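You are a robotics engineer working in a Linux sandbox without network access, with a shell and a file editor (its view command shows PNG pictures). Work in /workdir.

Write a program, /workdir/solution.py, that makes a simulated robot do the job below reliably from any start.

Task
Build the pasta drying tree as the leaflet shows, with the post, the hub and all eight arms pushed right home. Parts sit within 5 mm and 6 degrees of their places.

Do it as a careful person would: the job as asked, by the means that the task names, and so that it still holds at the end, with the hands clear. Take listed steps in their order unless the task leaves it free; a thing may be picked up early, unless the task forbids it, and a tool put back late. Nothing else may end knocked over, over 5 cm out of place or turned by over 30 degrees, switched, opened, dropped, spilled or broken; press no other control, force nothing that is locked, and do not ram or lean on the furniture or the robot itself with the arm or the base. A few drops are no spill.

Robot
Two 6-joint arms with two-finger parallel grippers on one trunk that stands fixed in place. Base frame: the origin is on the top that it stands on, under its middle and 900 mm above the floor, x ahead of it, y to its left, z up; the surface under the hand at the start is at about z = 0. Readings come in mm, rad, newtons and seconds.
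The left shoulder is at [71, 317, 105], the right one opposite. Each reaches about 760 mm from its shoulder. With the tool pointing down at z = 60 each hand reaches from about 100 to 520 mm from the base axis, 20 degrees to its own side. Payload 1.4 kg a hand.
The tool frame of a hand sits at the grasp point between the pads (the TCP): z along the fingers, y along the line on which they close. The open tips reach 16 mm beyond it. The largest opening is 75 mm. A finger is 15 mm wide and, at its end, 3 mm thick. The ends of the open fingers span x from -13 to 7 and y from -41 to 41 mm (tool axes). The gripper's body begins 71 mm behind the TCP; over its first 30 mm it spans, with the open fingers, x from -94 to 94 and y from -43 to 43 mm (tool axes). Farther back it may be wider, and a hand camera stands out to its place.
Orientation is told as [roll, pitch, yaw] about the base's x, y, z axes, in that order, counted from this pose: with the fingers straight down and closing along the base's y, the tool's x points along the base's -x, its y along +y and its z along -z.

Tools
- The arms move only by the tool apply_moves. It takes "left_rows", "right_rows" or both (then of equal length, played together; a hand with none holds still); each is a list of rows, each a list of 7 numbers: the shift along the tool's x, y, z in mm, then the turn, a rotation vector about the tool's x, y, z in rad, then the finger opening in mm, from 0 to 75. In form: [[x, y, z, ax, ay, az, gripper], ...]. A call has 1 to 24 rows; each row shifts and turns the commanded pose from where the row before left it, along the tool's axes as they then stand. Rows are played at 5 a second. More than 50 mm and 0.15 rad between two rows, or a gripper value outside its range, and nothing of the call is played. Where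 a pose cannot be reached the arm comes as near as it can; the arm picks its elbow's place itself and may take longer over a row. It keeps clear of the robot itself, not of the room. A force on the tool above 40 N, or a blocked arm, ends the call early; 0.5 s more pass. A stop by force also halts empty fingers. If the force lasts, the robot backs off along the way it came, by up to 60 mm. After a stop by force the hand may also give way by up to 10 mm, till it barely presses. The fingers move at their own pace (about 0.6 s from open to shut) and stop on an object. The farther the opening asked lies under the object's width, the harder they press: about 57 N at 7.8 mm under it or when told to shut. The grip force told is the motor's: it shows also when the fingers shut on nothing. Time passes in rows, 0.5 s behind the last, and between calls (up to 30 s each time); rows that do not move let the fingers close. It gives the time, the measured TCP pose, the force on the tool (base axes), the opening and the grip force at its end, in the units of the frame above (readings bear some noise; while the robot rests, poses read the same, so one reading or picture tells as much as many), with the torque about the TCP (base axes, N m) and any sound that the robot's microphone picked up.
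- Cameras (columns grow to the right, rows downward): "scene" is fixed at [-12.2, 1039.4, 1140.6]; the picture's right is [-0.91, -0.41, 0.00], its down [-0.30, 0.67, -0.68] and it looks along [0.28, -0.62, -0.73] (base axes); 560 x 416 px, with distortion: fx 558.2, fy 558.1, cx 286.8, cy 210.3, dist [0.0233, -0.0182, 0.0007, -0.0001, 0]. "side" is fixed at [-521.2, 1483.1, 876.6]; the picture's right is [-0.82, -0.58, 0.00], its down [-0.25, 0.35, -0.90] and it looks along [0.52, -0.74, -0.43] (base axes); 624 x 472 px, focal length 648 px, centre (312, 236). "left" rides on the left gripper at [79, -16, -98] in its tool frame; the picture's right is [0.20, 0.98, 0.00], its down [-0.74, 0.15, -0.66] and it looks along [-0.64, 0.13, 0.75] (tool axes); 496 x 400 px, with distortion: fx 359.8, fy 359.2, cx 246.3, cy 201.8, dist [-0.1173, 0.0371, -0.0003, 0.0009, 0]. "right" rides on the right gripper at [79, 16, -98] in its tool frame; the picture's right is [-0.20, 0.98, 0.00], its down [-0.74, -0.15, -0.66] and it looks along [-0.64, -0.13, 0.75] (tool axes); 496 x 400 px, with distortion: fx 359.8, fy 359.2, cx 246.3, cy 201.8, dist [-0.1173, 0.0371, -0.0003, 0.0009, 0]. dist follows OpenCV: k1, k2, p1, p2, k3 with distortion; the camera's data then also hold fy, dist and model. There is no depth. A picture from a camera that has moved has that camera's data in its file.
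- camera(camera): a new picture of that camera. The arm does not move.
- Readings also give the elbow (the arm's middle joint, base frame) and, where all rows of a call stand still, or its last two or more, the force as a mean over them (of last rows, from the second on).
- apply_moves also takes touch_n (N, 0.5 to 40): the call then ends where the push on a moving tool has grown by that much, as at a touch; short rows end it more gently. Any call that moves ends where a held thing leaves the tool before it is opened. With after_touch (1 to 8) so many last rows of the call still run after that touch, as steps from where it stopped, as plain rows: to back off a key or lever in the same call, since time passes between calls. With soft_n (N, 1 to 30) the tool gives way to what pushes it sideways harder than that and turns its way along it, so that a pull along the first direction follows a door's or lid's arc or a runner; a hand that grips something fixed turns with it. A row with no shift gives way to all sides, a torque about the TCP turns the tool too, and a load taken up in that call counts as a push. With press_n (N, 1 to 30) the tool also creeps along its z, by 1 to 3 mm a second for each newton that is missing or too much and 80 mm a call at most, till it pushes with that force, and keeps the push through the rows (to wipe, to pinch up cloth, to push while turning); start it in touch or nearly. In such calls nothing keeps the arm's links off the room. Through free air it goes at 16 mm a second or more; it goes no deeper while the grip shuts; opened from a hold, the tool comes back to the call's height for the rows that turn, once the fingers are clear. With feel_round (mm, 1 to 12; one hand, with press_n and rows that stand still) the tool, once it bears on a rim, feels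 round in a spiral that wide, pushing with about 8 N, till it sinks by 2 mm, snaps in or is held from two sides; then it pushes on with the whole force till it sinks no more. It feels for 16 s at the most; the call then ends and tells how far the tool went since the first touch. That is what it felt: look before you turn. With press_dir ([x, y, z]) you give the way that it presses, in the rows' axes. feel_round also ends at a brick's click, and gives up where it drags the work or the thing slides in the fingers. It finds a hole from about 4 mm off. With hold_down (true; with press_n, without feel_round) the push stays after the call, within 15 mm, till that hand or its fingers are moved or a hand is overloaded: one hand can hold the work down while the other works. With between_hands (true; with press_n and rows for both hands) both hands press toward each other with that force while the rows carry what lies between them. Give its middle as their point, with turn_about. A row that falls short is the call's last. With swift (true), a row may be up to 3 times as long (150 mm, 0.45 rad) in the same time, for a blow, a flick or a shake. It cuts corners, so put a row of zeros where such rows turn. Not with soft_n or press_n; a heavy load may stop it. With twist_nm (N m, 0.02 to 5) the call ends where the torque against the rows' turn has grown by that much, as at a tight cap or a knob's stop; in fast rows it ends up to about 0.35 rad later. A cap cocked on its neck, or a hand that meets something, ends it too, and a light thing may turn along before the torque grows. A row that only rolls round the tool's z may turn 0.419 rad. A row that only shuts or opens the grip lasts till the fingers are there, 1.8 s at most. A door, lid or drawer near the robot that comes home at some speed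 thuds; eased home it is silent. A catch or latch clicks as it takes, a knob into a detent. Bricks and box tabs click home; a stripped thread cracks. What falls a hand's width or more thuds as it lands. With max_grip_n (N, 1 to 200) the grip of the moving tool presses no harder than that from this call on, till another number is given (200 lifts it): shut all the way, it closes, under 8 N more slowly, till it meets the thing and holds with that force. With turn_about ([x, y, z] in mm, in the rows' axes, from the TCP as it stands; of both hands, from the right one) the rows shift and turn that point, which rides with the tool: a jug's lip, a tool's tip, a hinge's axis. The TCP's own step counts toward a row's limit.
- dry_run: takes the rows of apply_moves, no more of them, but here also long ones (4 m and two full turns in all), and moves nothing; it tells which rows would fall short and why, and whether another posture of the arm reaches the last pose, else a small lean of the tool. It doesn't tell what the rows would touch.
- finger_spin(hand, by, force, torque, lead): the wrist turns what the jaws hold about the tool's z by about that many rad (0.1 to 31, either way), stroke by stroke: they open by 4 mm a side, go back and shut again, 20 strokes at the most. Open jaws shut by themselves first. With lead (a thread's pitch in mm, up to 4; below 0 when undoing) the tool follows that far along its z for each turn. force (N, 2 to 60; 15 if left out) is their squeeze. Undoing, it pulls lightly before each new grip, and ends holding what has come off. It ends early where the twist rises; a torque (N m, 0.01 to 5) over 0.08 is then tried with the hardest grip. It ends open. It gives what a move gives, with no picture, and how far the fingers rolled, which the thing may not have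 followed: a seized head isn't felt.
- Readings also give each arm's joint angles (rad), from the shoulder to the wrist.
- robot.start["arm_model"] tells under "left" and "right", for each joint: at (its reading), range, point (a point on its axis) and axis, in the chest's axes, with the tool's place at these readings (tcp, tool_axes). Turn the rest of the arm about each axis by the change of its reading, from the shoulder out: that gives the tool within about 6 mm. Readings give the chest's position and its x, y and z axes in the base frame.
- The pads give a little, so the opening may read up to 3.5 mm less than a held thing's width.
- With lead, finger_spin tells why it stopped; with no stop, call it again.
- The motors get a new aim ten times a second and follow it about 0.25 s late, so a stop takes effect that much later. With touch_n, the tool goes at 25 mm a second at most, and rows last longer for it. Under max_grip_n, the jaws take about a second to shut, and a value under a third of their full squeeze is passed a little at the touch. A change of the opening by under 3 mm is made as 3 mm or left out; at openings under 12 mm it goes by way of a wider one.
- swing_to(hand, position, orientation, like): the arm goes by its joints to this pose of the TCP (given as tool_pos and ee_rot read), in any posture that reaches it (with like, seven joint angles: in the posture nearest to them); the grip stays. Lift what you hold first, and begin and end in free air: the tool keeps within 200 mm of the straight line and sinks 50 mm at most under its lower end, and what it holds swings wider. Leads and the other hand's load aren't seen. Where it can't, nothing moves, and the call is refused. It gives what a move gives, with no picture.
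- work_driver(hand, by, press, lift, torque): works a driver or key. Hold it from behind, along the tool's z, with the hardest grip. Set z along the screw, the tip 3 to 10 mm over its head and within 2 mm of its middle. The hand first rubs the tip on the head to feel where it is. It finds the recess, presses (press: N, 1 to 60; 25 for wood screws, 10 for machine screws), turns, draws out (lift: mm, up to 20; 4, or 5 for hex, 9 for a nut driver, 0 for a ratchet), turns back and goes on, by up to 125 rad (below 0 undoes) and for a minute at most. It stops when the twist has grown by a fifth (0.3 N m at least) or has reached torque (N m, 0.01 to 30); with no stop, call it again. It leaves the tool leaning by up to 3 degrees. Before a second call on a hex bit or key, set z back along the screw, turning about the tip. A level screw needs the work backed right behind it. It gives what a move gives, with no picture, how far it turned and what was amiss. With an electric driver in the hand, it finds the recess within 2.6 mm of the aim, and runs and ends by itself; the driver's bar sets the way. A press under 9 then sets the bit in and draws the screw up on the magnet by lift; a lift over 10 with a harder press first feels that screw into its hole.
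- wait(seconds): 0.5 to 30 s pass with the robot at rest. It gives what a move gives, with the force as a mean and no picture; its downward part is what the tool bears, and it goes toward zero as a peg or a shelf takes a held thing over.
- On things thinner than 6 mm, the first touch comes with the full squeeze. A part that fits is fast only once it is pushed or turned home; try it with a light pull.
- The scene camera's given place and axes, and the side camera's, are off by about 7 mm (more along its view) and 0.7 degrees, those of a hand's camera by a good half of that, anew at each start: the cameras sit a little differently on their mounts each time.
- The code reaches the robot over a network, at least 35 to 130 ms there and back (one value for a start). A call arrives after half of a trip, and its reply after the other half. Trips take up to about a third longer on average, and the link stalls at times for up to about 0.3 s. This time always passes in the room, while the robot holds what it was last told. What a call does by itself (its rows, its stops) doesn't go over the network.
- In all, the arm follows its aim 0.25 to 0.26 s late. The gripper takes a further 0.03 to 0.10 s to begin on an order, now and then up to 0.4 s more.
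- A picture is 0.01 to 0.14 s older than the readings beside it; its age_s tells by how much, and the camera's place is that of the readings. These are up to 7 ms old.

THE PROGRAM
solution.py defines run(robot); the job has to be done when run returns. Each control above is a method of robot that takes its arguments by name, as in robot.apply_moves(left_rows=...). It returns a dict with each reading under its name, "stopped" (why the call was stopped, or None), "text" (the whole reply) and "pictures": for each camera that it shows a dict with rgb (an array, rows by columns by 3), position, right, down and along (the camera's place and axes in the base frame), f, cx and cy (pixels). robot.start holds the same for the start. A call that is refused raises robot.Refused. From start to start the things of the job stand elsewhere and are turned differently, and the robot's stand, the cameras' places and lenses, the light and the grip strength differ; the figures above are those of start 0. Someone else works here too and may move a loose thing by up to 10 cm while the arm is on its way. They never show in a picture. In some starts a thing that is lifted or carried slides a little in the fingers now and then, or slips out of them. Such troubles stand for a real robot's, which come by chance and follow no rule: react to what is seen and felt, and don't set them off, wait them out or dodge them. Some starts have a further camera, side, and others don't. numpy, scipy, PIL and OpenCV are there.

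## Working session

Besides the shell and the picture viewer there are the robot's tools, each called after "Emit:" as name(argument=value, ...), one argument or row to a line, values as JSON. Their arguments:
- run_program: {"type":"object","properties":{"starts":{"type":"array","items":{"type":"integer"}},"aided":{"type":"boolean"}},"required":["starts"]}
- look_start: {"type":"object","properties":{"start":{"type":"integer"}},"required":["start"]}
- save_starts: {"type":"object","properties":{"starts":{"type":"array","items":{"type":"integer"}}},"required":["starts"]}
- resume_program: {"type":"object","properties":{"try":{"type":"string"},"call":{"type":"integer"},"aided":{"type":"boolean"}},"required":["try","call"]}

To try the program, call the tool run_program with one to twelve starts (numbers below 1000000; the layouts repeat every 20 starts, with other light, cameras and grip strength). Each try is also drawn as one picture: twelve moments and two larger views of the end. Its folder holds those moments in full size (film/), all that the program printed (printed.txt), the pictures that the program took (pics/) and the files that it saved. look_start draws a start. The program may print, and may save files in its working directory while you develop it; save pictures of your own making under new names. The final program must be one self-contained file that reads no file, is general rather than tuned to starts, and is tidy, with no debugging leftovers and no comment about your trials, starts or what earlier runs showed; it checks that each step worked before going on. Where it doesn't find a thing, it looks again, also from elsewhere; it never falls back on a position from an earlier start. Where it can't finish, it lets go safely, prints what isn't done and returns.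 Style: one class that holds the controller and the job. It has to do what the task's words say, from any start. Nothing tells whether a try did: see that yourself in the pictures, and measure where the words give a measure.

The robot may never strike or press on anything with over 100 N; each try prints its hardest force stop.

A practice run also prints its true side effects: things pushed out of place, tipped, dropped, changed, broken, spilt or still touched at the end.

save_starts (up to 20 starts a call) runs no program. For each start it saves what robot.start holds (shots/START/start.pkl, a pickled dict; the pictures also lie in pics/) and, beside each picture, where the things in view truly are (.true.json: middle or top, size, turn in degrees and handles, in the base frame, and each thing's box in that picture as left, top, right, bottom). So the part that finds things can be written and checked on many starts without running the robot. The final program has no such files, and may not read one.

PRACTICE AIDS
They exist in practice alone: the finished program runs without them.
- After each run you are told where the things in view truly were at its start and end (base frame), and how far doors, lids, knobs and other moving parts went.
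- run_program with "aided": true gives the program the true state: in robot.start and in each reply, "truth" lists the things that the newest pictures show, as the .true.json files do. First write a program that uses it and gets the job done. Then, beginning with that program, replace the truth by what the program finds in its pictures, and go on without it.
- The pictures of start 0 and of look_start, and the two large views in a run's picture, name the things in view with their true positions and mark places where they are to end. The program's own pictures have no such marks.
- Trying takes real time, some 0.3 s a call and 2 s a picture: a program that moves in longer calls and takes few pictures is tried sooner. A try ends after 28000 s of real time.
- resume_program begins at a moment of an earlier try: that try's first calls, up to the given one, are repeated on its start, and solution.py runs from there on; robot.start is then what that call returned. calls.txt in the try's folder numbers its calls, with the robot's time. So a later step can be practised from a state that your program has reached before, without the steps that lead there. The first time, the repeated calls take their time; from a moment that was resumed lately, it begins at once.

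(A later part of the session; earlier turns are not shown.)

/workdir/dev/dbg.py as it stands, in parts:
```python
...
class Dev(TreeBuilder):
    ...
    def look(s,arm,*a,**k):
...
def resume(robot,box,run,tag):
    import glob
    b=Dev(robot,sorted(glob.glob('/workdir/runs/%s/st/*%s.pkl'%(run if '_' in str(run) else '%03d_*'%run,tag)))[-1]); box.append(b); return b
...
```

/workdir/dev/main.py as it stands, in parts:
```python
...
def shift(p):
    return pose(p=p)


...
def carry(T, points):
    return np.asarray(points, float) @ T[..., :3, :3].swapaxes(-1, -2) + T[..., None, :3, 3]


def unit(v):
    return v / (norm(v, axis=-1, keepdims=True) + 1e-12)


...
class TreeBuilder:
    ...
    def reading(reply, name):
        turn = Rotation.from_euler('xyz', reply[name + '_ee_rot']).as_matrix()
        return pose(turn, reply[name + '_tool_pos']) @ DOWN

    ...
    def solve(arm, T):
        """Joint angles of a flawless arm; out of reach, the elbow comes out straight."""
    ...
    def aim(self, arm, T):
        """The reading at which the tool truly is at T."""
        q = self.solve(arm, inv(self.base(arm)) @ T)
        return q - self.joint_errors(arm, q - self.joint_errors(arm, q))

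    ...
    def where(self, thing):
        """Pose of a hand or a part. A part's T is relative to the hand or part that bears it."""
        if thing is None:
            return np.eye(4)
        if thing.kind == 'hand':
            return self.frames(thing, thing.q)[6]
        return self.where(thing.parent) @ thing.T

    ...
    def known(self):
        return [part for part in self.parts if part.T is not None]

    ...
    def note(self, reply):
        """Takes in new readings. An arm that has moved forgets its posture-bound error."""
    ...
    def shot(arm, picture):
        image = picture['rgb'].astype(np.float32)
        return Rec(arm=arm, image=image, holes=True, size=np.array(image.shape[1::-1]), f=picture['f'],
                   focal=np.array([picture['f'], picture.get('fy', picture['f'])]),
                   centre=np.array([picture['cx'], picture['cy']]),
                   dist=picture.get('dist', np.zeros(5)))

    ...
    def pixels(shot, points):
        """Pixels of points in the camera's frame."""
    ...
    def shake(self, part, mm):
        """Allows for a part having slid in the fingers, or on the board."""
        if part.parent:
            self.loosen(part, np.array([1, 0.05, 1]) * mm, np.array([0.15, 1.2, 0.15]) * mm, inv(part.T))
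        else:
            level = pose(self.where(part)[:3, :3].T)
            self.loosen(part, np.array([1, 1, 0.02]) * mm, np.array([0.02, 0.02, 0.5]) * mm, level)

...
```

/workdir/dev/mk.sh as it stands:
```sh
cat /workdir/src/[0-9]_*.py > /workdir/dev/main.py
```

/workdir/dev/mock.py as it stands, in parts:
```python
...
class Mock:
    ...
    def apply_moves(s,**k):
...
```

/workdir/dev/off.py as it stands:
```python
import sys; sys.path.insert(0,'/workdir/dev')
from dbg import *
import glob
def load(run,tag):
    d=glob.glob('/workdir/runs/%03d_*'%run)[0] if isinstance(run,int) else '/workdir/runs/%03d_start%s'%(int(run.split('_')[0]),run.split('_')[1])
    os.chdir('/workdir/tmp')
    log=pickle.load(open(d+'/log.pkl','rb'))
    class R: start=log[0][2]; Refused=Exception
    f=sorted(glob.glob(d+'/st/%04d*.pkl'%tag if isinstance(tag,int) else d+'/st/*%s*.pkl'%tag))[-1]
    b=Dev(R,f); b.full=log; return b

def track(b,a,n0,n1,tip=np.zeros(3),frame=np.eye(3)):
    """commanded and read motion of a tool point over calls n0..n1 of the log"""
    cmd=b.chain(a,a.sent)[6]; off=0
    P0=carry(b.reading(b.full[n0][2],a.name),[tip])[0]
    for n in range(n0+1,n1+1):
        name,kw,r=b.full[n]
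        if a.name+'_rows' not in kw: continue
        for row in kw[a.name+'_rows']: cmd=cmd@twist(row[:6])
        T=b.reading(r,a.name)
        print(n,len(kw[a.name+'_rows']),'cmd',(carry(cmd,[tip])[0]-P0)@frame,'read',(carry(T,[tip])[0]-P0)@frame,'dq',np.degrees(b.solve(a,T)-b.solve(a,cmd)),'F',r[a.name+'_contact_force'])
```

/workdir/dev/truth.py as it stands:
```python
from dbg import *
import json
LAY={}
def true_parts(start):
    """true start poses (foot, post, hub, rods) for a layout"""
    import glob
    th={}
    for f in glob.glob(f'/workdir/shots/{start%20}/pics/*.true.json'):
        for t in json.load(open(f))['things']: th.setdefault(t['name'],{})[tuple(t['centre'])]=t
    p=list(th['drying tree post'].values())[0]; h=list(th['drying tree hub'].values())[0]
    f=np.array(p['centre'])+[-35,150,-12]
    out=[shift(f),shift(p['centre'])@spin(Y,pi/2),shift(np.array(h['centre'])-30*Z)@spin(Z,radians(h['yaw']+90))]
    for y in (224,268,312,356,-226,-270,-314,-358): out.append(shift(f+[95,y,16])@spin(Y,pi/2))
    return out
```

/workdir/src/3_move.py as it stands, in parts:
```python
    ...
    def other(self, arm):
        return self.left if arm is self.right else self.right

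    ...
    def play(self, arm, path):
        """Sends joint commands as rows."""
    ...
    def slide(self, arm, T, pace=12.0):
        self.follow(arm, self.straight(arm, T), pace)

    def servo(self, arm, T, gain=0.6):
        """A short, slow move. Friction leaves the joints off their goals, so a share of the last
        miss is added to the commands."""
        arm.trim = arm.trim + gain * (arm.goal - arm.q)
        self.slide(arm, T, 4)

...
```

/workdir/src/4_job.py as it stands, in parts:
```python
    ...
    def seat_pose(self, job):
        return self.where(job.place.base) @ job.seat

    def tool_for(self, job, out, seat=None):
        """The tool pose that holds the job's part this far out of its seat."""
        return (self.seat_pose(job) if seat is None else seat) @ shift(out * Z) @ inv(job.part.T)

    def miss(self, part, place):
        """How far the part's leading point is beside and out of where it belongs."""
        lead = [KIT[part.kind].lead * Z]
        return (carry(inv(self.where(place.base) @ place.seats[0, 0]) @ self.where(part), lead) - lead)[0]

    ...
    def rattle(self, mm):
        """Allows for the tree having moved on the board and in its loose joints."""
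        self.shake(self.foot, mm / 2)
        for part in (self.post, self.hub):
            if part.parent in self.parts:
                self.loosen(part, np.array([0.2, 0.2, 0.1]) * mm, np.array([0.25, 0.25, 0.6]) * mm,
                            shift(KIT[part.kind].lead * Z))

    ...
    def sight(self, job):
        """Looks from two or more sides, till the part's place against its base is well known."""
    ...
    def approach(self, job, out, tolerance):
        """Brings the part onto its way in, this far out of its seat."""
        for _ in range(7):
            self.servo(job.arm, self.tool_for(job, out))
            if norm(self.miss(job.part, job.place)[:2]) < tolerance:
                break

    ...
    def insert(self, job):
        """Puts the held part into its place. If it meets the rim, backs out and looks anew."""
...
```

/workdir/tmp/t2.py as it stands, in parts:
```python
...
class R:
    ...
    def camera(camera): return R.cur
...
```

```bash
cd /workdir; awk '/== mark 156/,/== mark 237/' runs/024_start1/out.txt | cut -c1-200 | head -40; awk '/== mark 360/,0' runs/024_start1/out.txt | cut -c1-200 | head -24; head -5 runs/024_start1/calls.txt; sed -n 170,182p runs/024_start1/calls.txt | cut -c1-200
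```

```text
== mark 156 job t 347.8
look 160 l rod3:new rod4:1.3 rod5:1.2  1.5s
job rod 6 [426.65 385.29  24.48] place 6 left [  5.   0. -12.] [-0.71  0.   -0.71] 0.71 23.0
look 167 l rod3:3.7 rod4:1.2 rod5:1.1 rod6:1.1  0.7s
look 169 l rod4:0.5 rod5:0.4 rod6:0.4  0.6s
look 174 l rod4:0.5 rod5:0.5 rod6:0.6  0.7s
   seat room 29.99328532229823
look 178 r post1:0.9 hub2:1.6 rod6:0.8  0.9s
look 179 l foot0:2.2 hub2:1.2 rod4:2.6 rod5:2.5 rod6:0.2  1.0s
   sight [-0.59  0.76 -0.28] 1 0.51 [ 0.33 -2.75 48.79]
look 181 r hub2:1.4 rod6:1.4  1.9s
   sight [0.05 0.86 0.51] 2 0.34 [ 0.45 -2.78 48.66]
look 184 r hub2:0.1 rod6:0.3  2.0s
look 185 l foot0:0.5 hub2:0.2 rod5:0.6 rod6:0.3  1.1s
   ready [ 0.19 -0.43 26.33]
         hub [352. 185. 284.] yaw 0.0 tilt 0 | r132.0 dz1 az180 tilt82
look 189 r hub2:3.0 rod6:0.4  1.9s
   enter 16.0 [-0.56 -1.56 18.94] [3.15 0.15 1.15]
         hub [355. 185. 284.] yaw -1.0 tilt 1 | r121.0 dz-1 az180 tilt82
look 193 r hub2:14.6 rod6:1.0  1.7s
   enter -1.5 [-1.2  -0.87 16.7 ] [17.61 -5.47  1.94]
         hub [370. 182. 285.] yaw 1.0 tilt 1 | r121.0 dz-2 az179 tilt83
look 196 r hub2:12.5 rod6:1.8  2.4s
look 197 l foot0:2.7 hub2:1.3 rod6:1.2  0.7s
   sight [0.32 0.74 0.59] 1 0.71 [-0.58  0.11 20.53]
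look 200 r hub2:0.6 rod3:1.9 rod4:1.6 rod5:1.5 rod6:0.8  0.6s
   sight [-0.04  0.94 -0.34] 2 0.35 [-0.57  0.19 20.47]
look 203 r hub2:0.1 rod3:0.4 rod4:0.3 rod5:0.3 rod6:0.5  0.8s
look 204 l foot0:1.8 hub2:1.2 rod5:2.2 rod6:0.4  1.0s
   ready [ 0.68 -0.07 25.78]
         hub [357. 183. 284.] yaw 0.0 tilt 0 | r131.0 dz1 az180 tilt83
look 211 r hub2:0.4 rod3:0.3 rod4:0.3 rod5:0.3 rod6:0.5  0.8s
   enter 16.0 [ 0.34  0.57 17.02] [ 0.22  0.84 -0.16]
         hub [357. 183. 284.] yaw -1.0 tilt 0 | r118.0 dz-1 az180 tilt82
look 215 r hub2:4.2 rod3:0.2 rod4:0.2 rod5:0.2 rod6:0.6  0.6s
   enter -1.5 [1.25 0.28 1.36] [4.6  0.77 1.14]
         hub [361. 183. 284.] yaw 0.0 tilt 0 | r103.0 dz-3 az179 tilt82
look 217 r hub2:0.3 rod3:0.1 rod4:0.1 rod5:0.1 rod6:0.2  0.7s
   enter -3.0 [1.47 0.52 1.62] [4.83 1.27 1.09]
         hub [361. 183. 284.] yaw 0.0 tilt 0 | r103.0 dz-3 az179 tilt82
== mark 360 job t 780.7
job rod 5 [427.39 429.32  24.11] place 4 left [  5.   0. -12.] [-0.71  0.   -0.71] 0.71 22.4
look 366 l rod3:1.6 rod4:0.3 rod5:0.2  0.7s
look 368 l rod3:0.2 rod4:0.1 rod5:0.1  0.7s
look 373 l rod3:0.2 rod4:0.3 rod5:2.5  0.6s
   seat room 26.39907508053052
look 378 r foot0:1.3 hub2:0.9 rod3:2.2 rod4:1.9 rod6:1.4  2.0s
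look 379 l post1:1.1 hub2:1.0 rod5:0.0 rod6:0.3 rod7:1.3 rod8:1.3  0.8s
   sight [ 0.51  0.7  -0.51] 0 1.1 [ 2.46 -3.05 44.52]
look 382 r post1:0.4 hub2:0.3 rod5:0.8  0.5s
   sight [-0.77  0.6   0.2 ] 1 0.76 [ 2.89 -2.87 44.01]
look 384 r post1:0.2 hub2:0.5 rod5:0.5 rod6:0.7 rod9:1.5  0.5s
   sight [0.16 0.81 0.57] 2 0.4 [ 1.96 -3.43 43.68]
look 386 r post1:0.0 hub2:0.1 rod5:0.1 rod6:0.1 rod9:0.1  0.7s
look 387 l post1:0.8 hub2:0.6 rod5:0.1 rod6:0.5 rod7:1.4 rod8:1.5  1.0s
   ready [ 0.59 -0.36 24.93]
         hub [362. 182. 284.] yaw 2.0 tilt 0 | r104.1 dz-7 az-177 tilt85 | r130.2 dz0 az93 tilt82 | r103.1 dz-7 az-87 tilt85
look 391 r post1:1.6 hub2:2.7 rod5:0.2 rod6:3.0 rod9:3.2  0.6s
   enter 16.0 [ 0.39 -0.12 18.86] [-0.09 -2.94  1.06]
         hub [362. 179. 284.] yaw 2.0 tilt 1 | r104.1 dz-7 az-177 tilt85 | r120.1 dz0 az93 tilt82 | r103.1 dz-8 az-87 tilt86
look 395 r post1:4.0 hub2:6.5 rod5:0.2 rod6:5.0 rod9:7.6  0.6s
   enter -1.5 [-0.09  0.33  7.95] [  2.29 -10.03   3.19]
         hub [362. 172. 284.] yaw 1.0 tilt 2 | r103.0 dz-7 az-178 tilt85 | r109.1 dz-1 az93 tilt82 | r103.0 dz-9 az-88 tilt87
look 399 r foot0:1.5 hub2:8.9 rod4:0.4 rod5:1.9 rod6:9.6 rod9:10.1  0.9s
1 2.0 s apply_moves
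2 3.2 s apply_moves
3 9.3 s apply_moves
4 9.3 s camera
5 14.5 s apply_moves
170 396.9 s apply_moves
171 398.1 s apply_moves
172 399.9 s apply_moves
173 401.7 s apply_moves
174 401.8 s camera
175 407.1 s apply_moves
176 413.8 s apply_moves
177 417.6 s apply_moves
178 417.6 s camera
179 418.9 s camera
180 425.3 s apply_moves
181 425.4 s camera
182 429.3 s apply_moves
```

```bash
cd /workdir; sh dev/mk.sh; cat > solution.py <<'E'
import sys; sys.path.insert(0,'/workdir/dev')
from dbg import *
@guard
def run(robot,box):
    b=resume(robot,box,'024_start1','0184'); job=b.job; arm=job.arm; part=job.part; oth=b.other(arm)
    def grip(n):
        r=b.robot.apply_moves(**{arm.name+'_rows':[[0]*7]*4},max_grip_n=n); b.note(r)
        print('grip',n,r[arm.name+'_gripper_width'],r[arm.name+'_finger_force'])
    def truth():
        b.robot.camera(camera=oth.name); return b.truth()
    b.look(arm)
    for g,dv,dh in [(2,0,0),(2,-1.2,0),(2,1.2,0),(2,0,1.2),(1,-1.2,0),(4,-1.2,0),(2,-2,0),(2,2,0)]:
        b.approach(job,22+3.5,0.7)
        seat=b.seat_pose(job); ax=seat[:3,2]; side=unit(np.cross(Z,ax)); up=np.cross(ax,side)
        seat=shift(dv*up+dh*side)@seat
        print('=== trial',g,dv,dh,'miss',b.miss(part,job.place),truth())
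        grip(g); print('   after loosening',truth())
        for out in (21,16,9,2,-2):
            b.servo(arm,b.tool_for(job,out,seat),0.4)
            if out in (16,-2): print('   out',out,arm.width,truth())
        grip(200)
        b.slide(arm,b.tool_for(job,40,seat),4)
        print('   back',truth())
        b.rattle(3); b.shake(part,3); b.sight(job); b.approach(job,30,1.5); b.shake(part,0.5); b.look(oth); b.look(arm)
E
```

```text
(no output)
```

Emit:
resume_program(
  try="024_start1",
  call=184,
  aided=true,
)

```text
start 1: the program ran to its end; ended at 700 s after 180 calls; force stops 0; side effects: drier arm1 is still touched; picture: runs/027_start1/film.png
truly, at the start (base frame, mm): drying tree post middle [360.0, 20.0, 20.0], turned -90.0 degrees; drying tree hub middle [485.0, 276.0, 38.0], turned 10.0 degrees; drying arm middle [420.0, 394.0, 24.0], turned -90.0 degrees; drying arm middle [420.0, 438.0, 24.0], turned -90.0 degrees; drying arm middle [420.0, 482.0, 24.0], turned -90.0 degrees; drying arm middle [420.0, 526.0, 24.0], turned -90.0 degrees; drying arm middle [420.0, -56.0, 24.0], turned -90.0 degrees; drying arm middle [420.0, -100.0, 24.0], turned -90.0 degrees; drying arm middle [420.0, -144.0, 24.0], turned -90.0 degrees; drying arm middle [420.0, -188.0, 24.0], turned -90.0 degrees; green pastry board middle [365.0, 170.0, 12.0], turned -90.0 degrees; drying tree foot middle [325.0, 170.0, 21.0], turned -90.0 degrees; pasta dough piece middle [320.0, -410.0, 8.0], turned 100.0 degrees; drying tree leaflet middle [640.0, 250.0, 133.0], turned -90.0 degrees; salad spinner lid middle [658.0, -270.0, 143.0], turned to -0.0 degrees (shut 0.0, open 100.0); spinner basket middle [660.0, -270.0, 57.0], turned to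 0.0 degrees (shut 0.0, open 360.0)
truly, at the end (base frame, mm): drying tree post middle [283.0, 198.0, 145.0], turned 10.0 degrees; drying tree hub middle [278.0, 200.0, 285.0], turned 10.0 degrees; drying arm middle [171.0, 178.0, 281.0], turned -74.0 degrees; drying arm middle [420.0, 438.0, 24.0], turned -90.0 degrees; drying arm middle [420.0, 482.0, 24.0], turned -90.0 degrees; drying arm middle [420.0, 526.0, 24.0], turned -90.0 degrees; drying arm middle [420.0, -56.0, 24.0], turned -90.0 degrees; drying arm middle [420.0, -100.0, 24.0], turned -90.0 degrees; drying arm middle [420.0, -144.0, 24.0], turned -90.0 degrees; drying arm middle [420.0, -188.0, 24.0], turned -90.0 degrees; drying tree foot middle [287.0, 197.0, 21.0], turned -80.0 degrees; green pastry board middle [365.0, 170.0, 12.0], turned -90.0 degrees; drying tree leaflet middle [640.0, 250.0, 133.0], turned -90.0 degrees
truly, parts that move: salad spinner lid turns from 0 (shut) to 100 (open) degrees: -0 at the start, -0 to -0 on the way, -0 at the end; spinner basket turns from 0 (shut) to 360 (open) degrees: 0 at the start, 0 to 0 on the way, 0 at the end; salad spinner crank turns from 0 (shut) to 360 (open) degrees: 0 at the start, 0 to 0 on the way, 0 at the end
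Traceback (most recent call last):
RuntimeError: the left arm is at a joint limit
real 343 s, cpu 72 s
```

```bash
cd /workdir; grep -v '^look' runs/027_start1/out.txt | cut -c1-200
```

```text
=== trial 2 0 0 miss [ 0.01 -0.36 26.04] hub [352. 185. 284.] yaw 0.0 tilt 0 | r128.0 dz1 az180 tilt82
grip 2 11.6 5.4
   after loosening hub [352. 185. 284.] yaw 0.0 tilt 0 | r128.0 dz0 az180 tilt82
   out 16 11.6 hub [352. 185. 284.] yaw -1.0 tilt 0 | r117.0 dz-1 az180 tilt82
   out -2 11.6 hub [357. 185. 285.] yaw 0.0 tilt 0 | r104.0 dz-5 az180 tilt82
grip 200 10.6 53.1
   back hub [349. 185. 284.] yaw -1.0 tilt 1 | r136.0 dz2 az180 tilt83
   sight [0.07 0.87 0.49] 1 0.56 [-1.24  1.74 37.52]
   sight [-0.67  0.73 -0.12] 2 0.33 [-1.37  2.05 37.66]
=== trial 2 -1.2 0 miss [ 0.21 -0.57 25.65] hub [351. 185. 284.] yaw -1.0 tilt 0 | r127.0 dz1 az180 tilt82
grip 2 11.6 6.2
   after loosening hub [351. 185. 284.] yaw -1.0 tilt 0 | r126.0 dz0 az179 tilt82
   out 16 11.6 hub [355. 185. 284.] yaw -1.0 tilt 0 | r121.0 dz-1 az179 tilt82
   out -2 11.6 hub [371. 188. 284.] yaw -2.0 tilt 3 | r122.1 dz-6 az-177 tilt87
grip 200 10.8 53.4
   back hub [347. 188. 284.] yaw 2.0 tilt 0 | r135.0 dz-3 az-180 tilt87
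   sight [-0.23  0.95 -0.21] 1 0.49 [-9.64  0.48 31.63]
   sight [-0.25  0.81  0.52] 2 0.82 [-8.52  0.87 32.18]
   sight [ 0.24  0.52 -0.82] 3 0.41 [-9.13  0.89 32.18]
=== trial 2 1.2 0 miss [ 0.05 -0.35 25.16] hub [346. 190. 284.] yaw 2.0 tilt 0 | r126.0 dz0 az-179 tilt82
grip 2 11.6 6.0
   after loosening hub [346. 190. 284.] yaw 2.0 tilt 0 | r126.0 dz0 az-179 tilt82
   out 16 11.6 hub [346. 190. 284.] yaw 2.0 tilt 0 | r118.0 dz-1 az-179 tilt82
   out -2 11.6 hub [350. 189. 284.] yaw 1.0 tilt 1 | r103.0 dz-3 az-179 tilt82
grip 200 10.8 53.5
   back hub [343. 189. 284.] yaw 1.0 tilt 1 | r135.0 dz4 az-179 tilt82
   sight [-0.22  0.97  0.07] 1 0.55 [-0.38  2.49 36.68]
   sight [ 0.38  0.61 -0.7 ] 2 0.4 [-1.03  2.77 36.91]
=== trial 2 0 1.2 miss [-0.21  0.49 25.51] hub [346. 189. 284.] yaw 1.0 tilt 0 | r127.0 dz0 az180 tilt82
grip 2 11.6 5.9
   after loosening hub [346. 189. 284.] yaw 1.0 tilt 0 | r125.0 dz0 az180 tilt82
   out 16 11.6 hub [349. 190. 284.] yaw 1.0 tilt 1 | r122.0 dz-2 az-179 tilt82
   out -2 11.8 hub [364. 190. 284.] yaw 1.0 tilt 3 | r122.1 dz-4 az-178 tilt85
grip 200 10.8 52.9
   back hub [319. 198. 286.] yaw 4.0 tilt 1 | r113.4 dz-5 az-175 tilt85
   sight [-0.21  0.98  0.01] 1 0.56 [-1.27  0.82 12.29]
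   sight [ 0.43  0.36 -0.83] 2 0.52 [-1.16  0.94 12.49]
=== trial 1 -1.2 0 miss [ 0.14 -0.17 25.21] hub [319. 193. 284.] yaw 6.0 tilt 0 | r136.1 dz1 az-177 tilt83
grip 1 11.6 5.1
   after loosening hub [319. 193. 284.] yaw 6.0 tilt 0 | r136.1 dz1 az-177 tilt83
   out 16 11.6 hub [319. 193. 284.] yaw 6.0 tilt 0 | r127.1 dz-1 az-178 tilt83
   out -2 11.6 hub [332. 194. 284.] yaw 5.0 tilt 3 | r124.1 dz-4 az-178 tilt83
grip 200 10.8 52.9
   back hub [320. 193. 284.] yaw 5.0 tilt 0 | r150.2 dz1 az-177 tilt84
   sight [ 0.41  0.31 -0.86] 1 0.56 [-5.2  -2.43 46.96]
   sight [-0.31  0.94 -0.14] 2 0.36 [-5.43 -1.67 47.6 ]
=== trial 4 -1.2 0 miss [ 0.59 -0.01 25.72] hub [320. 193. 284.] yaw 5.0 tilt 0 | r128.5 dz0 az-175 tilt82
grip 4 11.6 6.6
   after loosening hub [320. 193. 284.] yaw 5.0 tilt 0 | r127.5 dz0 az-175 tilt82
   out 16 11.6 hub [324. 193. 284.] yaw 5.0 tilt 1 | r121.3 dz-2 az-176 tilt82
   out -2 11.6 hub [340. 197. 284.] yaw 4.0 tilt 3 | r122.1 dz-7 az-172 tilt88
grip 200 10.8 53.4
   back hub [297. 205. 286.] yaw 8.0 tilt 2 | r117.3 dz-9 az-169 tilt87
   sight [-0.44  0.88  0.15] 1 1.32 [ 0.56 -5.54 45.88]
   sight [-0.07  0.8  -0.59] 1 1.21 [ 0.12 -5.76 45.02]
   sight [ 0.49  0.49 -0.72] 1 1.18 [-0.63 -5.91 44.88]
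   sight [0.34 0.81 0.47] 1 1.18 [-0.73 -5.8  45.11]
   sight [-0.92  0.4  -0.08] 2 0.9 [-9.55 -2.08 27.13]
   sight [0.16 0.74 0.65] 3 0.41 [-9.04 -1.18 26.24]
=== trial 2 -2 0 miss [ 0.3  -0.38 26.11] hub [308. 197. 284.] yaw 9.0 tilt 0 | r126.3 dz1 az-172 tilt82
grip 2 11.6 5.8
   after loosening hub [308. 197. 284.] yaw 9.0 tilt 0 | r126.3 dz1 az-172 tilt82
   out 16 11.6 hub [308. 197. 284.] yaw 9.0 tilt 0 | r116.4 dz-2 az-171 tilt83
   out -2 11.6 hub [312. 199. 284.] yaw 8.0 tilt 1 | r102.6 dz-5 az-170 tilt84
grip 200 10.8 52.4
   back hub [276. 200. 285.] yaw 10.0 tilt 1 | r106.1 dz-4 az-169 tilt84
   sight [-0.12  0.79  0.6 ] 0 1.56 [-3.57  0.59 11.25]
   sight [ 0.04  0.99 -0.14] 1 0.51 [-0.66  0.46  7.11]
   sight [-0.81  0.58 -0.1 ] 2 0.41 [-0.73  0.2   6.89]
Traceback (most recent call last):
  File "/workdir/dev/dbg.py", line 76, in run
    try: f(robot,box)
         ~^^^^^^^^^^^
  File "solution.py", line 24, in run
    b.rattle(3); b.shake(part,3); b.sight(job); b.approach(job,30,1.5); b.shake(part,0.5); b.look(oth); b.look(arm)
                                                ~~~~~~~~~~^^^^^^^^^^^^
  File "/workdir/dev/main.py", line 1242, in approach
    self.servo(job.arm, self.tool_for(job, out))
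    ~~~~~~~~~~^^^^^^^^^^^^^^^^^^^^^^^^^^^^^^^^^^
  File "/workdir/dev/main.py", line 973, in servo
    self.slide(arm, T, 4)
    ~~~~~~~~~~^^^^^^^^^^^
  File "/workdir/dev/main.py", line 967, in slide
    self.follow(arm, self.straight(arm, T), pace)
                     ~~~~~~~~~~~~~^^^^^^^^
  File "/workdir/dev/main.py", line 963, in straight
    raise RuntimeError(f'the {arm.name} arm is at a joint limit')
RuntimeError: the left arm is at a joint limit
```

```bash
cd /workdir; cat > solution.py <<'E'
import sys; sys.path.insert(0,'/workdir/dev')
from dbg import *
@guard
def run(robot,box):
    b=resume(robot,box,'024_start1','0184'); job=b.job; arm=job.arm; part=job.part; oth=b.other(arm)
    def truth():
        b.robot.camera(camera=oth.name); return b.truth()
    def wiggle(seat,o0,o1,cycles,av,ah=0):
        ax=seat[:3,2]; side=unit(np.cross(Z,ax)); up=np.cross(ax,side)
        t=np.arange(1,8*cycles+1)/8
        off=np.outer(av*np.sin(2*pi*t),up)+np.outer(ah*np.sin(pi*t),side)
        T=shift(off)@seat@shift(np.outer(o0+(o1-o0)*t/cycles,Z))@inv(part.T)
        q=b.aim(arm,T); arm.goal=q[-1]
        b.play(arm,np.vstack([q,q[-1:]])+arm.trim)
    b.look(arm)
    for av,ah,dv,dh in [(2.5,0,0,0),(2.5,0,-1.2,0),(2.5,0,1.2,0),(2.5,0,0,1.2),(2.5,0,0,-1.2),(2.5,2,-1.2,1.2),(2.5,2,1.2,-1.2),(2.5,2,0,0)]:
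        b.approach(job,22+3.5,0.7)
        seat=b.seat_pose(job); ax=seat[:3,2]; side=unit(np.cross(Z,ax)); up=np.cross(ax,side)
        seat0=seat; seat=shift(dv*up+dh*side)@seat
        print('=== trial',av,ah,dv,dh,'miss',b.miss(part,job.place),truth())
        wiggle(seat,25.5,14,4,av,ah); print('   out 14',b.miss(part,job.place),truth())
        wiggle(seat,14,-2,4,av,ah); print('   out -2',b.miss(part,job.place),truth())
        wiggle(seat0,-2,26,6,av,ah)
        b.slide(arm,b.tool_for(job,40,seat0),4)
        print('   back',truth())
        b.rattle(3); b.shake(part,1); b.sight(job); b.approach(job,30,1.5); b.shake(part,0.5); b.look(oth); b.look(arm)
E
```

```text
(no output)
```

Emit:
resume_program(
  try="024_start1",
  call=184,
  aided=true,
)

```text
start 1: the program ran to its end; ended at 815 s after 187 calls; force stops 0; side effects: drier arm1 is still touched; picture: runs/028_start1/film.png
truly, at the start (base frame, mm): drying tree post middle [360.0, 20.0, 20.0], turned -90.0 degrees; drying tree hub middle [485.0, 276.0, 38.0], turned 10.0 degrees; drying arm middle [420.0, 394.0, 24.0], turned -90.0 degrees; drying arm middle [420.0, 438.0, 24.0], turned -90.0 degrees; drying arm middle [420.0, 482.0, 24.0], turned -90.0 degrees; drying arm middle [420.0, 526.0, 24.0], turned -90.0 degrees; drying arm middle [420.0, -56.0, 24.0], turned -90.0 degrees; drying arm middle [420.0, -100.0, 24.0], turned -90.0 degrees; drying arm middle [420.0, -144.0, 24.0], turned -90.0 degrees; drying arm middle [420.0, -188.0, 24.0], turned -90.0 degrees; green pastry board middle [365.0, 170.0, 12.0], turned -90.0 degrees; drying tree foot middle [325.0, 170.0, 21.0], turned -90.0 degrees; pasta dough piece middle [320.0, -410.0, 8.0], turned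 100.0 degrees; drying tree leaflet middle [640.0, 250.0, 133.0], turned -90.0 degrees; salad spinner lid middle [658.0, -270.0, 143.0], turned to -0.0 degrees (shut 0.0, open 100.0); spinner basket middle [660.0, -270.0, 57.0], turned to 0.0 degrees (shut 0.0, open 360.0)
truly, at the end (base frame, mm): drying tree post middle [352.0, 185.0, 144.0], turned 0.0 degrees; drying tree hub middle [351.0, 185.0, 284.0], turned 0.0 degrees; drying arm middle [219.0, 185.0, 285.0], turned -84.0 degrees; drying arm middle [420.0, 438.0, 24.0], turned -90.0 degrees; drying arm middle [420.0, 482.0, 24.0], turned -90.0 degrees; drying arm middle [420.0, 526.0, 24.0], turned -90.0 degrees; drying arm middle [420.0, -56.0, 24.0], turned -90.0 degrees; drying arm middle [420.0, -100.0, 24.0], turned -90.0 degrees; drying arm middle [420.0, -144.0, 24.0], turned -90.0 degrees; drying arm middle [420.0, -188.0, 24.0], turned -90.0 degrees; drying tree foot middle [352.0, 185.0, 21.0], turned -90.0 degrees; green pastry board middle [365.0, 170.0, 12.0], turned -90.0 degrees; drying tree leaflet middle [640.0, 250.0, 133.0], turned -90.0 degrees
truly, parts that move: salad spinner lid turns from 0 (shut) to 100 (open) degrees: -0 at the start, -0 to -0 on the way, -0 at the end; spinner basket turns from 0 (shut) to 360 (open) degrees: 0 at the start, 0 to 0 on the way, 0 at the end
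real 407 s, cpu 57 s
```

```bash
cd /workdir; grep -v '^look\|sight' runs/028_start1/out.txt | cut -c1-200
```

```text
=== trial 2.5 0 0 0 miss [ 0.02 -0.64 24.6 ] hub [352. 185. 284.] yaw 0.0 tilt 0 | r128.0 dz1 az180 tilt82
   out 14 [ 0.17  0.67 13.06] hub [351. 185. 284.] yaw -1.0 tilt 0 | r113.0 dz-2 az179 tilt82
   out -2 [-0.99  2.37 -4.14] hub [358. 185. 284.] yaw -1.0 tilt 2 | r103.0 dz-3 az180 tilt82
   back hub [351. 185. 284.] yaw -1.0 tilt 0 | r137.0 dz4 az179 tilt83
=== trial 2.5 0 -1.2 0 miss [-0.05 -0.5  27.27] hub [351. 185. 284.] yaw -1.0 tilt 0 | r129.0 dz1 az179 tilt82
   out 14 [ 0.54  1.04 14.23] hub [352. 185. 284.] yaw 0.0 tilt 0 | r116.0 dz-2 az179 tilt82
   out -2 [ 1.95  3.69 -1.66] hub [357. 182. 285.] yaw 0.0 tilt 1 | r105.0 dz-4 az178 tilt82
   back hub [351. 185. 284.] yaw 1.0 tilt 0 | r140.0 dz3 az179 tilt82
=== trial 2.5 0 1.2 0 miss [ 0.32 -0.6  25.14] hub [351. 185. 284.] yaw 1.0 tilt 0 | r127.0 dz0 az-179 tilt82
   out 14 [-2.24  1.93 11.93] hub [352. 185. 284.] yaw 0.0 tilt 2 | r114.0 dz0 az-179 tilt82
   out -2 [-1.87  2.89 -3.99] hub [358. 184. 284.] yaw 0.0 tilt 2 | r103.0 dz-2 az180 tilt82
   back hub [351. 185. 284.] yaw -1.0 tilt 0 | r138.0 dz4 az-180 tilt83
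=== trial 2.5 0 0 1.2 miss [-0.64  0.55 24.8 ] hub [351. 185. 284.] yaw -1.0 tilt 0 | r126.0 dz1 az179 tilt82
   out 14 [ 1.26  1.45 14.54] hub [356. 184. 284.] yaw 0.0 tilt 1 | r121.0 dz-1 az180 tilt82
   out -2 [ 0.66  4.31 -1.58] hub [361. 182. 285.] yaw 0.0 tilt 1 | r109.0 dz-3 az179 tilt82
   back hub [352. 184. 284.] yaw -1.0 tilt 0 | r143.1 dz1 az178 tilt82
=== trial 2.5 0 0 -1.2 miss [-0.08  0.25 24.69] hub [352. 184. 284.] yaw -1.0 tilt 0 | r127.0 dz1 az179 tilt82
   out 14 [-1.93  1.72 12.51] hub [356. 185. 284.] yaw -2.0 tilt 1 | r117.0 dz-1 az179 tilt82
   out -2 [-1.75  2.6  -3.02] hub [358. 185. 284.] yaw -1.0 tilt 1 | r103.0 dz-3 az179 tilt82
   back hub [351. 184. 284.] yaw -1.0 tilt 0 | r136.0 dz3 az179 tilt83
=== trial 2.5 2 -1.2 1.2 miss [ 0.21 -0.51 26.46] hub [351. 184. 284.] yaw -1.0 tilt 0 | r128.0 dz0 az179 tilt82
   out 14 [ 2.05  2.48 13.58] hub [352. 183. 284.] yaw 1.0 tilt 0 | r114.0 dz-2 az179 tilt83
   out -2 [ 2.83  3.36 -1.66] hub [356. 181. 285.] yaw 0.0 tilt 1 | r103.0 dz-5 az178 tilt83
   back hub [352. 185. 284.] yaw 1.0 tilt 0 | r141.0 dz3 az180 tilt83
=== trial 2.5 2 1.2 -1.2 miss [ 0.54  0.22 26.19] hub [352. 185. 284.] yaw 1.0 tilt 0 | r129.0 dz1 az-179 tilt82
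   out 14 [-0.73  0.37 14.18] hub [352. 185. 284.] yaw 0.0 tilt 0 | r115.0 dz0 az180 tilt82
   out -2 [-2.61  1.66 -2.11] hub [356. 186. 284.] yaw 0.0 tilt 1 | r103.0 dz-2 az-179 tilt82
   back hub [352. 185. 284.] yaw 0.0 tilt 0 | r141.0 dz4 az-179 tilt83
=== trial 2.5 2 0 0 miss [ 0.21 -0.09 25.66] hub [352. 185. 284.] yaw 0.0 tilt 0 | r128.0 dz1 az-180 tilt82
   out 14 [ 0.94  2.67 14.23] hub [353. 183. 284.] yaw 1.0 tilt 0 | r116.0 dz0 az180 tilt82
   out -2 [ 0.76  2.61 -0.95] hub [355. 183. 284.] yaw 1.0 tilt 1 | r103.0 dz-3 az179 tilt82
   back hub [351. 185. 284.] yaw 0.0 tilt 0 | r141.0 dz5 az-180 tilt83
```

```bash
cd /workdir; grep -n -B6 -m2 'fingers missed' runs/024_start8/out.txt | cut -c1-200; ls runs/024_start8/pics | wc -l; ls runs/024_start8/pics | tail -8; cat dev/mont.py; cat dev/mock.py
```

```text
209-   left True [-0.32  0.36  0.27] [ 0.49 -2.96  0.01]
210-         hub [350. 210. 284.] yaw 4.0 tilt 0 | r103.3 dz-7 az-176 tilt85 | r102.3 dz-7 az-86 tilt85
211-== mark 322 job t 742.4
212-job rod 3 [378.97 492.26  25.24] place 2 left [ 5.  0. 36.] [-0.92  0.    0.38] -0.92 19.9
213-look 327 l rod3:1.7 rod4:1.6 rod5:1.8 rod6:2.0  0.5s
214-look 329 l rod3:0.2 rod4:0.2 rod5:0.2  0.4s
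215:Setback: the fingers missed the rod.
216-== mark 335 job t 776.8
217-job rod 3 [378.76 492.33  25.25] place 2 left [ 5.  0. 36.] [-0.92  0.    0.38] -0.92 19.9
218-look 338 l rod3:0.5 rod4:0.6 rod5:0.6 rod6:0.7  0.5s
219-look 340 l rod3:1.2 rod4:1.2 rod5:1.3  0.4s
220:Setback: the fingers missed the rod.
280
506_left.json
506_left.png
508_left.json
508_left.png
517_left.json
517_left.png
519_left.json
519_left.png
import sys, cv2, numpy as np, glob, os
def mont(files, out, cols=3, sc=1.0, gam=1.0):
    ims=[]
    for f in files:
        im=cv2.imread(f) if isinstance(f,str) else f
        if gam!=1: im=(255*(im/255.)**gam).astype(np.uint8)
        if sc!=1: im=cv2.resize(im,None,fx=sc,fy=sc,interpolation=cv2.INTER_CUBIC if sc>1 else cv2.INTER_AREA)
        im=im.copy()
        if isinstance(f,str): cv2.putText(im,os.path.basename(f)[:-4],(3,14),0,0.5,(255,255,0),1)
        ims.append(im)
    H=max(i.shape[0] for i in ims); W=max(i.shape[1] for i in ims)
    rows=(len(ims)+cols-1)//cols
    M=np.zeros((rows*H,cols*W,3),np.uint8)
    for k,i in enumerate(ims): M[k//cols*H:k//cols*H+i.shape[0],k%cols*W:k%cols*W+i.shape[1]]=i
    cv2.imwrite(out,M)
if __name__=='__main__':
    a=sys.argv[1].split("_"); run=glob.glob(f"/workdir/runs/{int(a[0]):03d}_"+("start"+a[1] if len(a)>1 else "*"))[0]
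    cols=int(sys.argv[2]); sc=float(sys.argv[3])
    fs=[]
    for a in sys.argv[4:]:
        fs+=sorted(glob.glob(f'{run}/pics/{int(a):03d}_*.png')) if a.isdigit() else sorted(glob.glob(f'{run}/{a}'))
    mont(fs,'/workdir/tmp/m.png',cols,sc)
import sys; sys.path.insert(0,'/workdir/dev')
from truth import *
class Mock:
    Refused=KeyError
    def __init__(s,start):
        s.start=pickle.load(open(f'/workdir/shots/{start%20}/start.pkl','rb'))
        s.T={n:TreeBuilder.reading(s.start,n) for n in ('left','right')}; s.w={n:75. for n in s.T}; s.calls=0; s.rows=0; s.b=None
    def reply(s):
        r={'stopped':None}
        for n,T in s.T.items():
            r[n+'_tool_pos']=T[:3,3]; r[n+'_ee_rot']=Rotation.from_matrix((T@inv(DOWN))[:3,:3]).as_euler('xyz'); r[n+'_gripper_width']=s.w[n]
        return r
    def apply_moves(s,**k):
        s.calls+=1
        for key,rows in k.items():
            if not key.endswith('rows'): continue
            n=key[:-5]; s.rows+=len(rows)
            for row in rows:
                assert norm(row[:3])<=50 and norm(row[3:6])<=0.15,row
                s.T[n]=s.T[n]@twist(row[:6]); s.w[n]=row[6] or KIT[s.b.job.part.kind].width-1
        return s.reply()
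    def wait(s,**k): return s.reply()
class B(TreeBuilder):
    looks=0
    def survey(s):
        for p,T in zip(s.parts,true_parts(s.layout)): s.put(p,None,T,.1,.1)
        ends = np.vstack([carry(s.where(rod), [ROD_HALF * Z, -ROD_HALF * Z]) for rod in s.rods])
        s.bench = np.array([ends.min(0)[:2] - 115, ends.max(0)[:2] + [30, 115]])
        for a in s.arms: s.park(a)
    def look(s,arm): s.looks+=1; s.cov=np.eye(s.size)*1e-9; return s.known()
    def view(s,arm,points,*a):
        r=super().view(arm,points,*a)
        if 'view' in VERB:
            d=np.mean(points,0)-s.eye(arm)[:3,3]; print('      view',unit(d),round(norm(d)),'' if r else 'NONE')
        return r
    def snap(s,arm): pass
    def route(s,arm,goal):
        t=time.time(); w=super().route(arm,goal)
        if w is None: print('NOWAY',arm.name,np.degrees(arm.goal).round(),np.degrees(goal).round(),s.clearance(arm,np.array([arm.goal,goal])),[f.name for f in traceback.extract_stack()[-7:-3]])
        if time.time()-t>4: print('   slow route',round(time.time()-t))
        return w
    def best_pose(s,*a): return 1
    def tell(s,*w):
        if w[0].strip() in VERB: print(*w)
VERB=sys.argv[2].split(',') if len(sys.argv)>2 else ['job']
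if __name__=='__main__':
  for st in eval(sys.argv[1]):
    t=time.time(); r=Mock(st); b=r.b=B(r); b.layout=st; b.build()
    print('START',st,'done',sum(bool(p.part) for p in b.places),'calls',r.calls,'rows',r.rows,'looks',b.looks,'cpu',round(time.time()-t),b.where(b.foot)[:2,3])
```

```bash
cd /workdir; python - <<'E'
import sys; sys.path.insert(0,'/workdir/dev')
from off import *
b=load('24_8',329); arm=b.left
sh=b.shot(arm,b.full[330][2]['pictures']['left']) if b.full[330][0]=='camera' else None
print([ (n,b.full[n][0]) for n in range(326,334)])
n=329 if b.full[329][0]=='camera' else 330
sh=b.shot(arm,b.full[n][2]['pictures']['left']); b.fit(sh,b.known())
sc=3; im=cv2.resize(sh.image[:,:,::-1].astype(np.uint8),None,fx=sc,fy=sc,interpolation=cv2.INTER_CUBIC)
rod=b.job.part; T=inv(b.eye(arm))@b.where(rod)
for z in (-60,-50,50,60):
  for x in (-6,0):
    P=b.pixels(sh,carry(T,np.linspace([x,-30,z],[x,30,z],13)))
    for p in P: cv2.circle(im,tuple(np.round((p+.5)*sc-.5).astype(int)),2,(255,0,0) if x else (0,0,255),-1)
cv2.imwrite('/workdir/tmp/m.png',im)
E
```

```text
Traceback (most recent call last):
  File "<stdin>", line 3, in <module>
  File "/workdir/dev/off.py", line 9, in load
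    f=sorted(glob.glob(d+'/st/%04d*.pkl'%tag if isinstance(tag,int) else d+'/st/*%s*.pkl'%tag))[-1]
      ~~~~~~~~~~~~~~~~~~~~~~~~~~~~~~~~~~~~~~~~~~~~~~~~~~~~~~~~~~~~~~~~~~~~~~~~~~~~~~~~~~~~~~~~~^^^^
IndexError: list index out of range
```

View /workdir/tmp/m.png

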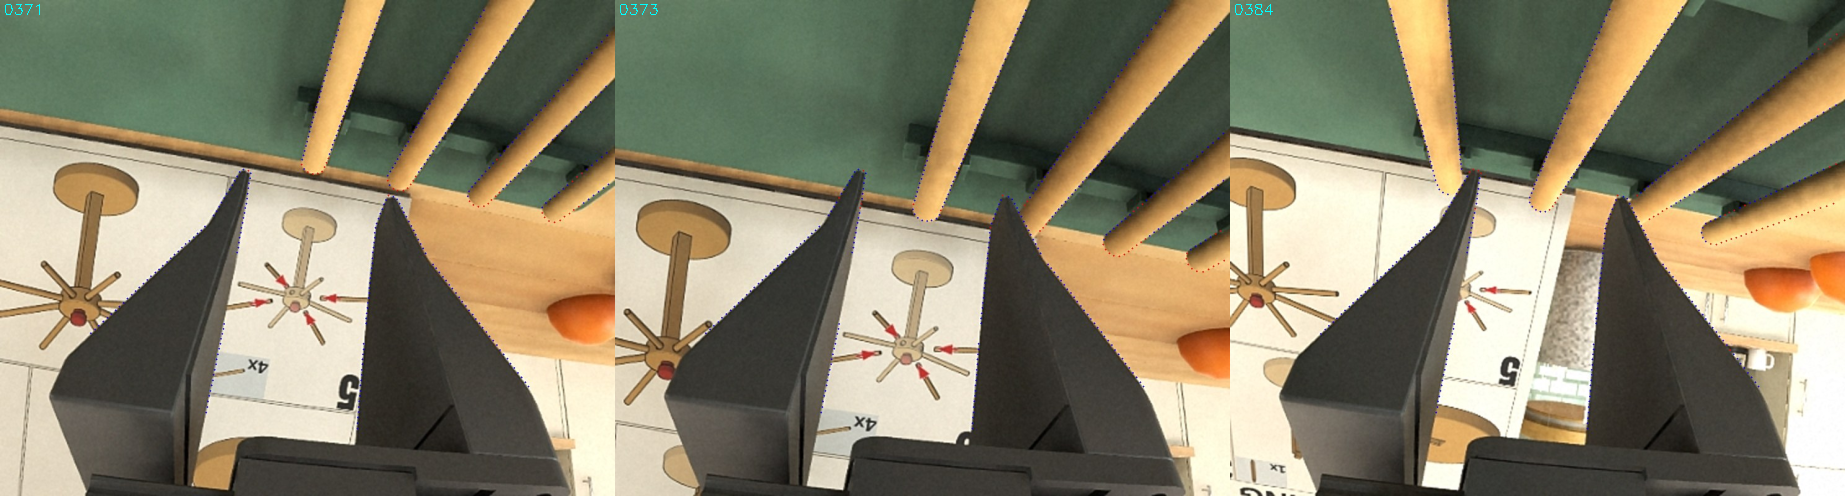

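```bash
cd /workdir; python - <<'E'
import sys; sys.path.insert(0,'/workdir/dev')
from off import *
ims=[]
for n in (329,373):
  b=load('24_8',n-1); arm=b.left
  sh=b.shot(arm,b.full[n][2]['pictures']['left']); b.fit(sh,b.known())
  sc=4; im=cv2.resize((255*(sh.image[:,:,::-1]/255)**0.55).astype(np.uint8),None,fx=sc,fy=sc,interpolation=cv2.INTER_CUBIC)
  rod=b.job.part; T=inv(b.eye(arm))@b.where(rod)
  print(b.where(rod))
  s=np.sign(b.where(rod)[0,2])
  for z,x,c in ((50,-6,(255,0,0)),(60,-6,(0,0,255)),(50,-16,(0,255,255))):
    P=b.pixels(sh,carry(T,np.linspace([x,-30,z*s],[x,30,z*s],13)))
    for p in P: cv2.circle(im,tuple(np.round((p+.5)*sc-.5).astype(int)),2,c,-1)
  c=(b.pixels(sh,carry(T,[[0,0,55*s]]))[0]*sc).astype(int)
  ims.append(im[c[1]-250:c[1]+200,c[0]-350:c[0]+450])
cv2.imwrite('/workdir/tmp/m.png',np.hstack(ims))
E
```

```text
[[ -0.    -0.01   1.   378.76]
 [  0.    -1.    -0.01 492.33]
 [  1.     0.     0.    25.25]
 [  0.     0.     0.     1.  ]]
[[ -0.    -0.01   1.   378.65]
 [  0.01  -1.    -0.01 492.32]
 [  1.     0.01   0.    25.07]
 [  0.     0.     0.     1.  ]]
```

View /workdir/tmp/m.png

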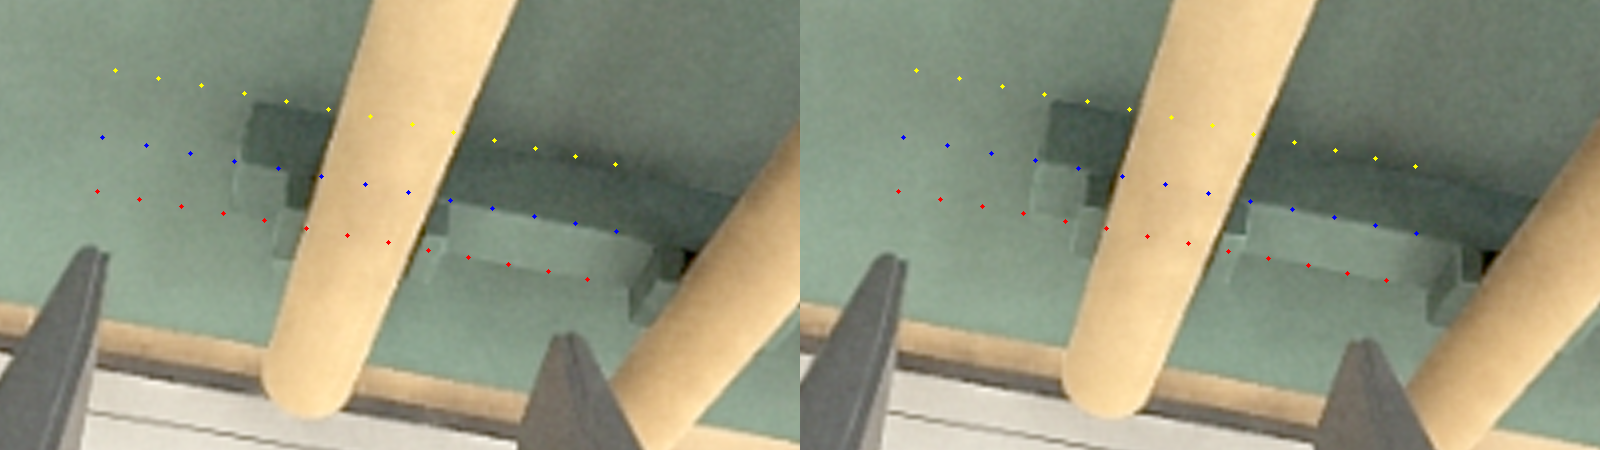

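```bash
cd /workdir; grep -n -A2 -B4 '   !' runs/024_start8/out.txt runs/024_start1/out.txt| cut -c1-420; python - <<'E'
import sys; sys.path.insert(0,'/workdir/dev')
from off import *
b=load('24_8',271)
for n in range(272,277):
    name,kw,r=b.full[n]
    if name!='apply_moves': print(n,name); continue
    q=b.solve(b.left,b.reading(r,'left')); print(n,list(kw),len(list(kw.values())[0]),np.degrees(q),r['left_tool_pos'])
print(b.full[275][2]['text'][:900])
print(np.degrees(b.left.limits))
E
```

```text
runs/024_start8/out.txt-172-         hub [350. 211. 284.] yaw 3.0 tilt 0 | r103.3 dz-7 az-176 tilt85 | r124.0 dz-2 az-89 tilt83
runs/024_start8/out.txt-173-look 273 l post1:11.4 rod7:14.9  2.4s
runs/024_start8/out.txt-174-look 274 r foot0:3.3 post1:1.7 rod3:1.2 rod4:1.3 rod5:1.4 rod8:0.6  0.9s
runs/024_start8/out.txt-175-   sight [ 0.9  -0.07  0.43] 0 3.4 [-2.79 -9.31 54.59]
runs/024_start8/out.txt:176:   ! 275 None {'left hand out of reach, approached as far as the arm can': "row 5 (row 5: the arm would meet the robot's body; short by 5.0 mm and 0.052 rad)"}
runs/024_start8/out.txt-177-Setback: the move was stopped: out of reach.
runs/024_start8/out.txt-178-== mark 276 job t 652.4Traceback (most recent call last):
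  File "<stdin>", line 3, in <module>
  File "/workdir/dev/off.py", line 9, in load
    f=sorted(glob.glob(d+'/st/%04d*.pkl'%tag if isinstance(tag,int) else d+'/st/*%s*.pkl'%tag))[-1]
      ~~~~~~~~~~~~~~~~~~~~~~~~~~~~~~~~~~~~~~~~~~~~~~~~~~~~~~~~~~~~~~~~~~~~~~~~~~~~~~~~~~~~~~~~~^^^^
IndexError: list index out of range
```

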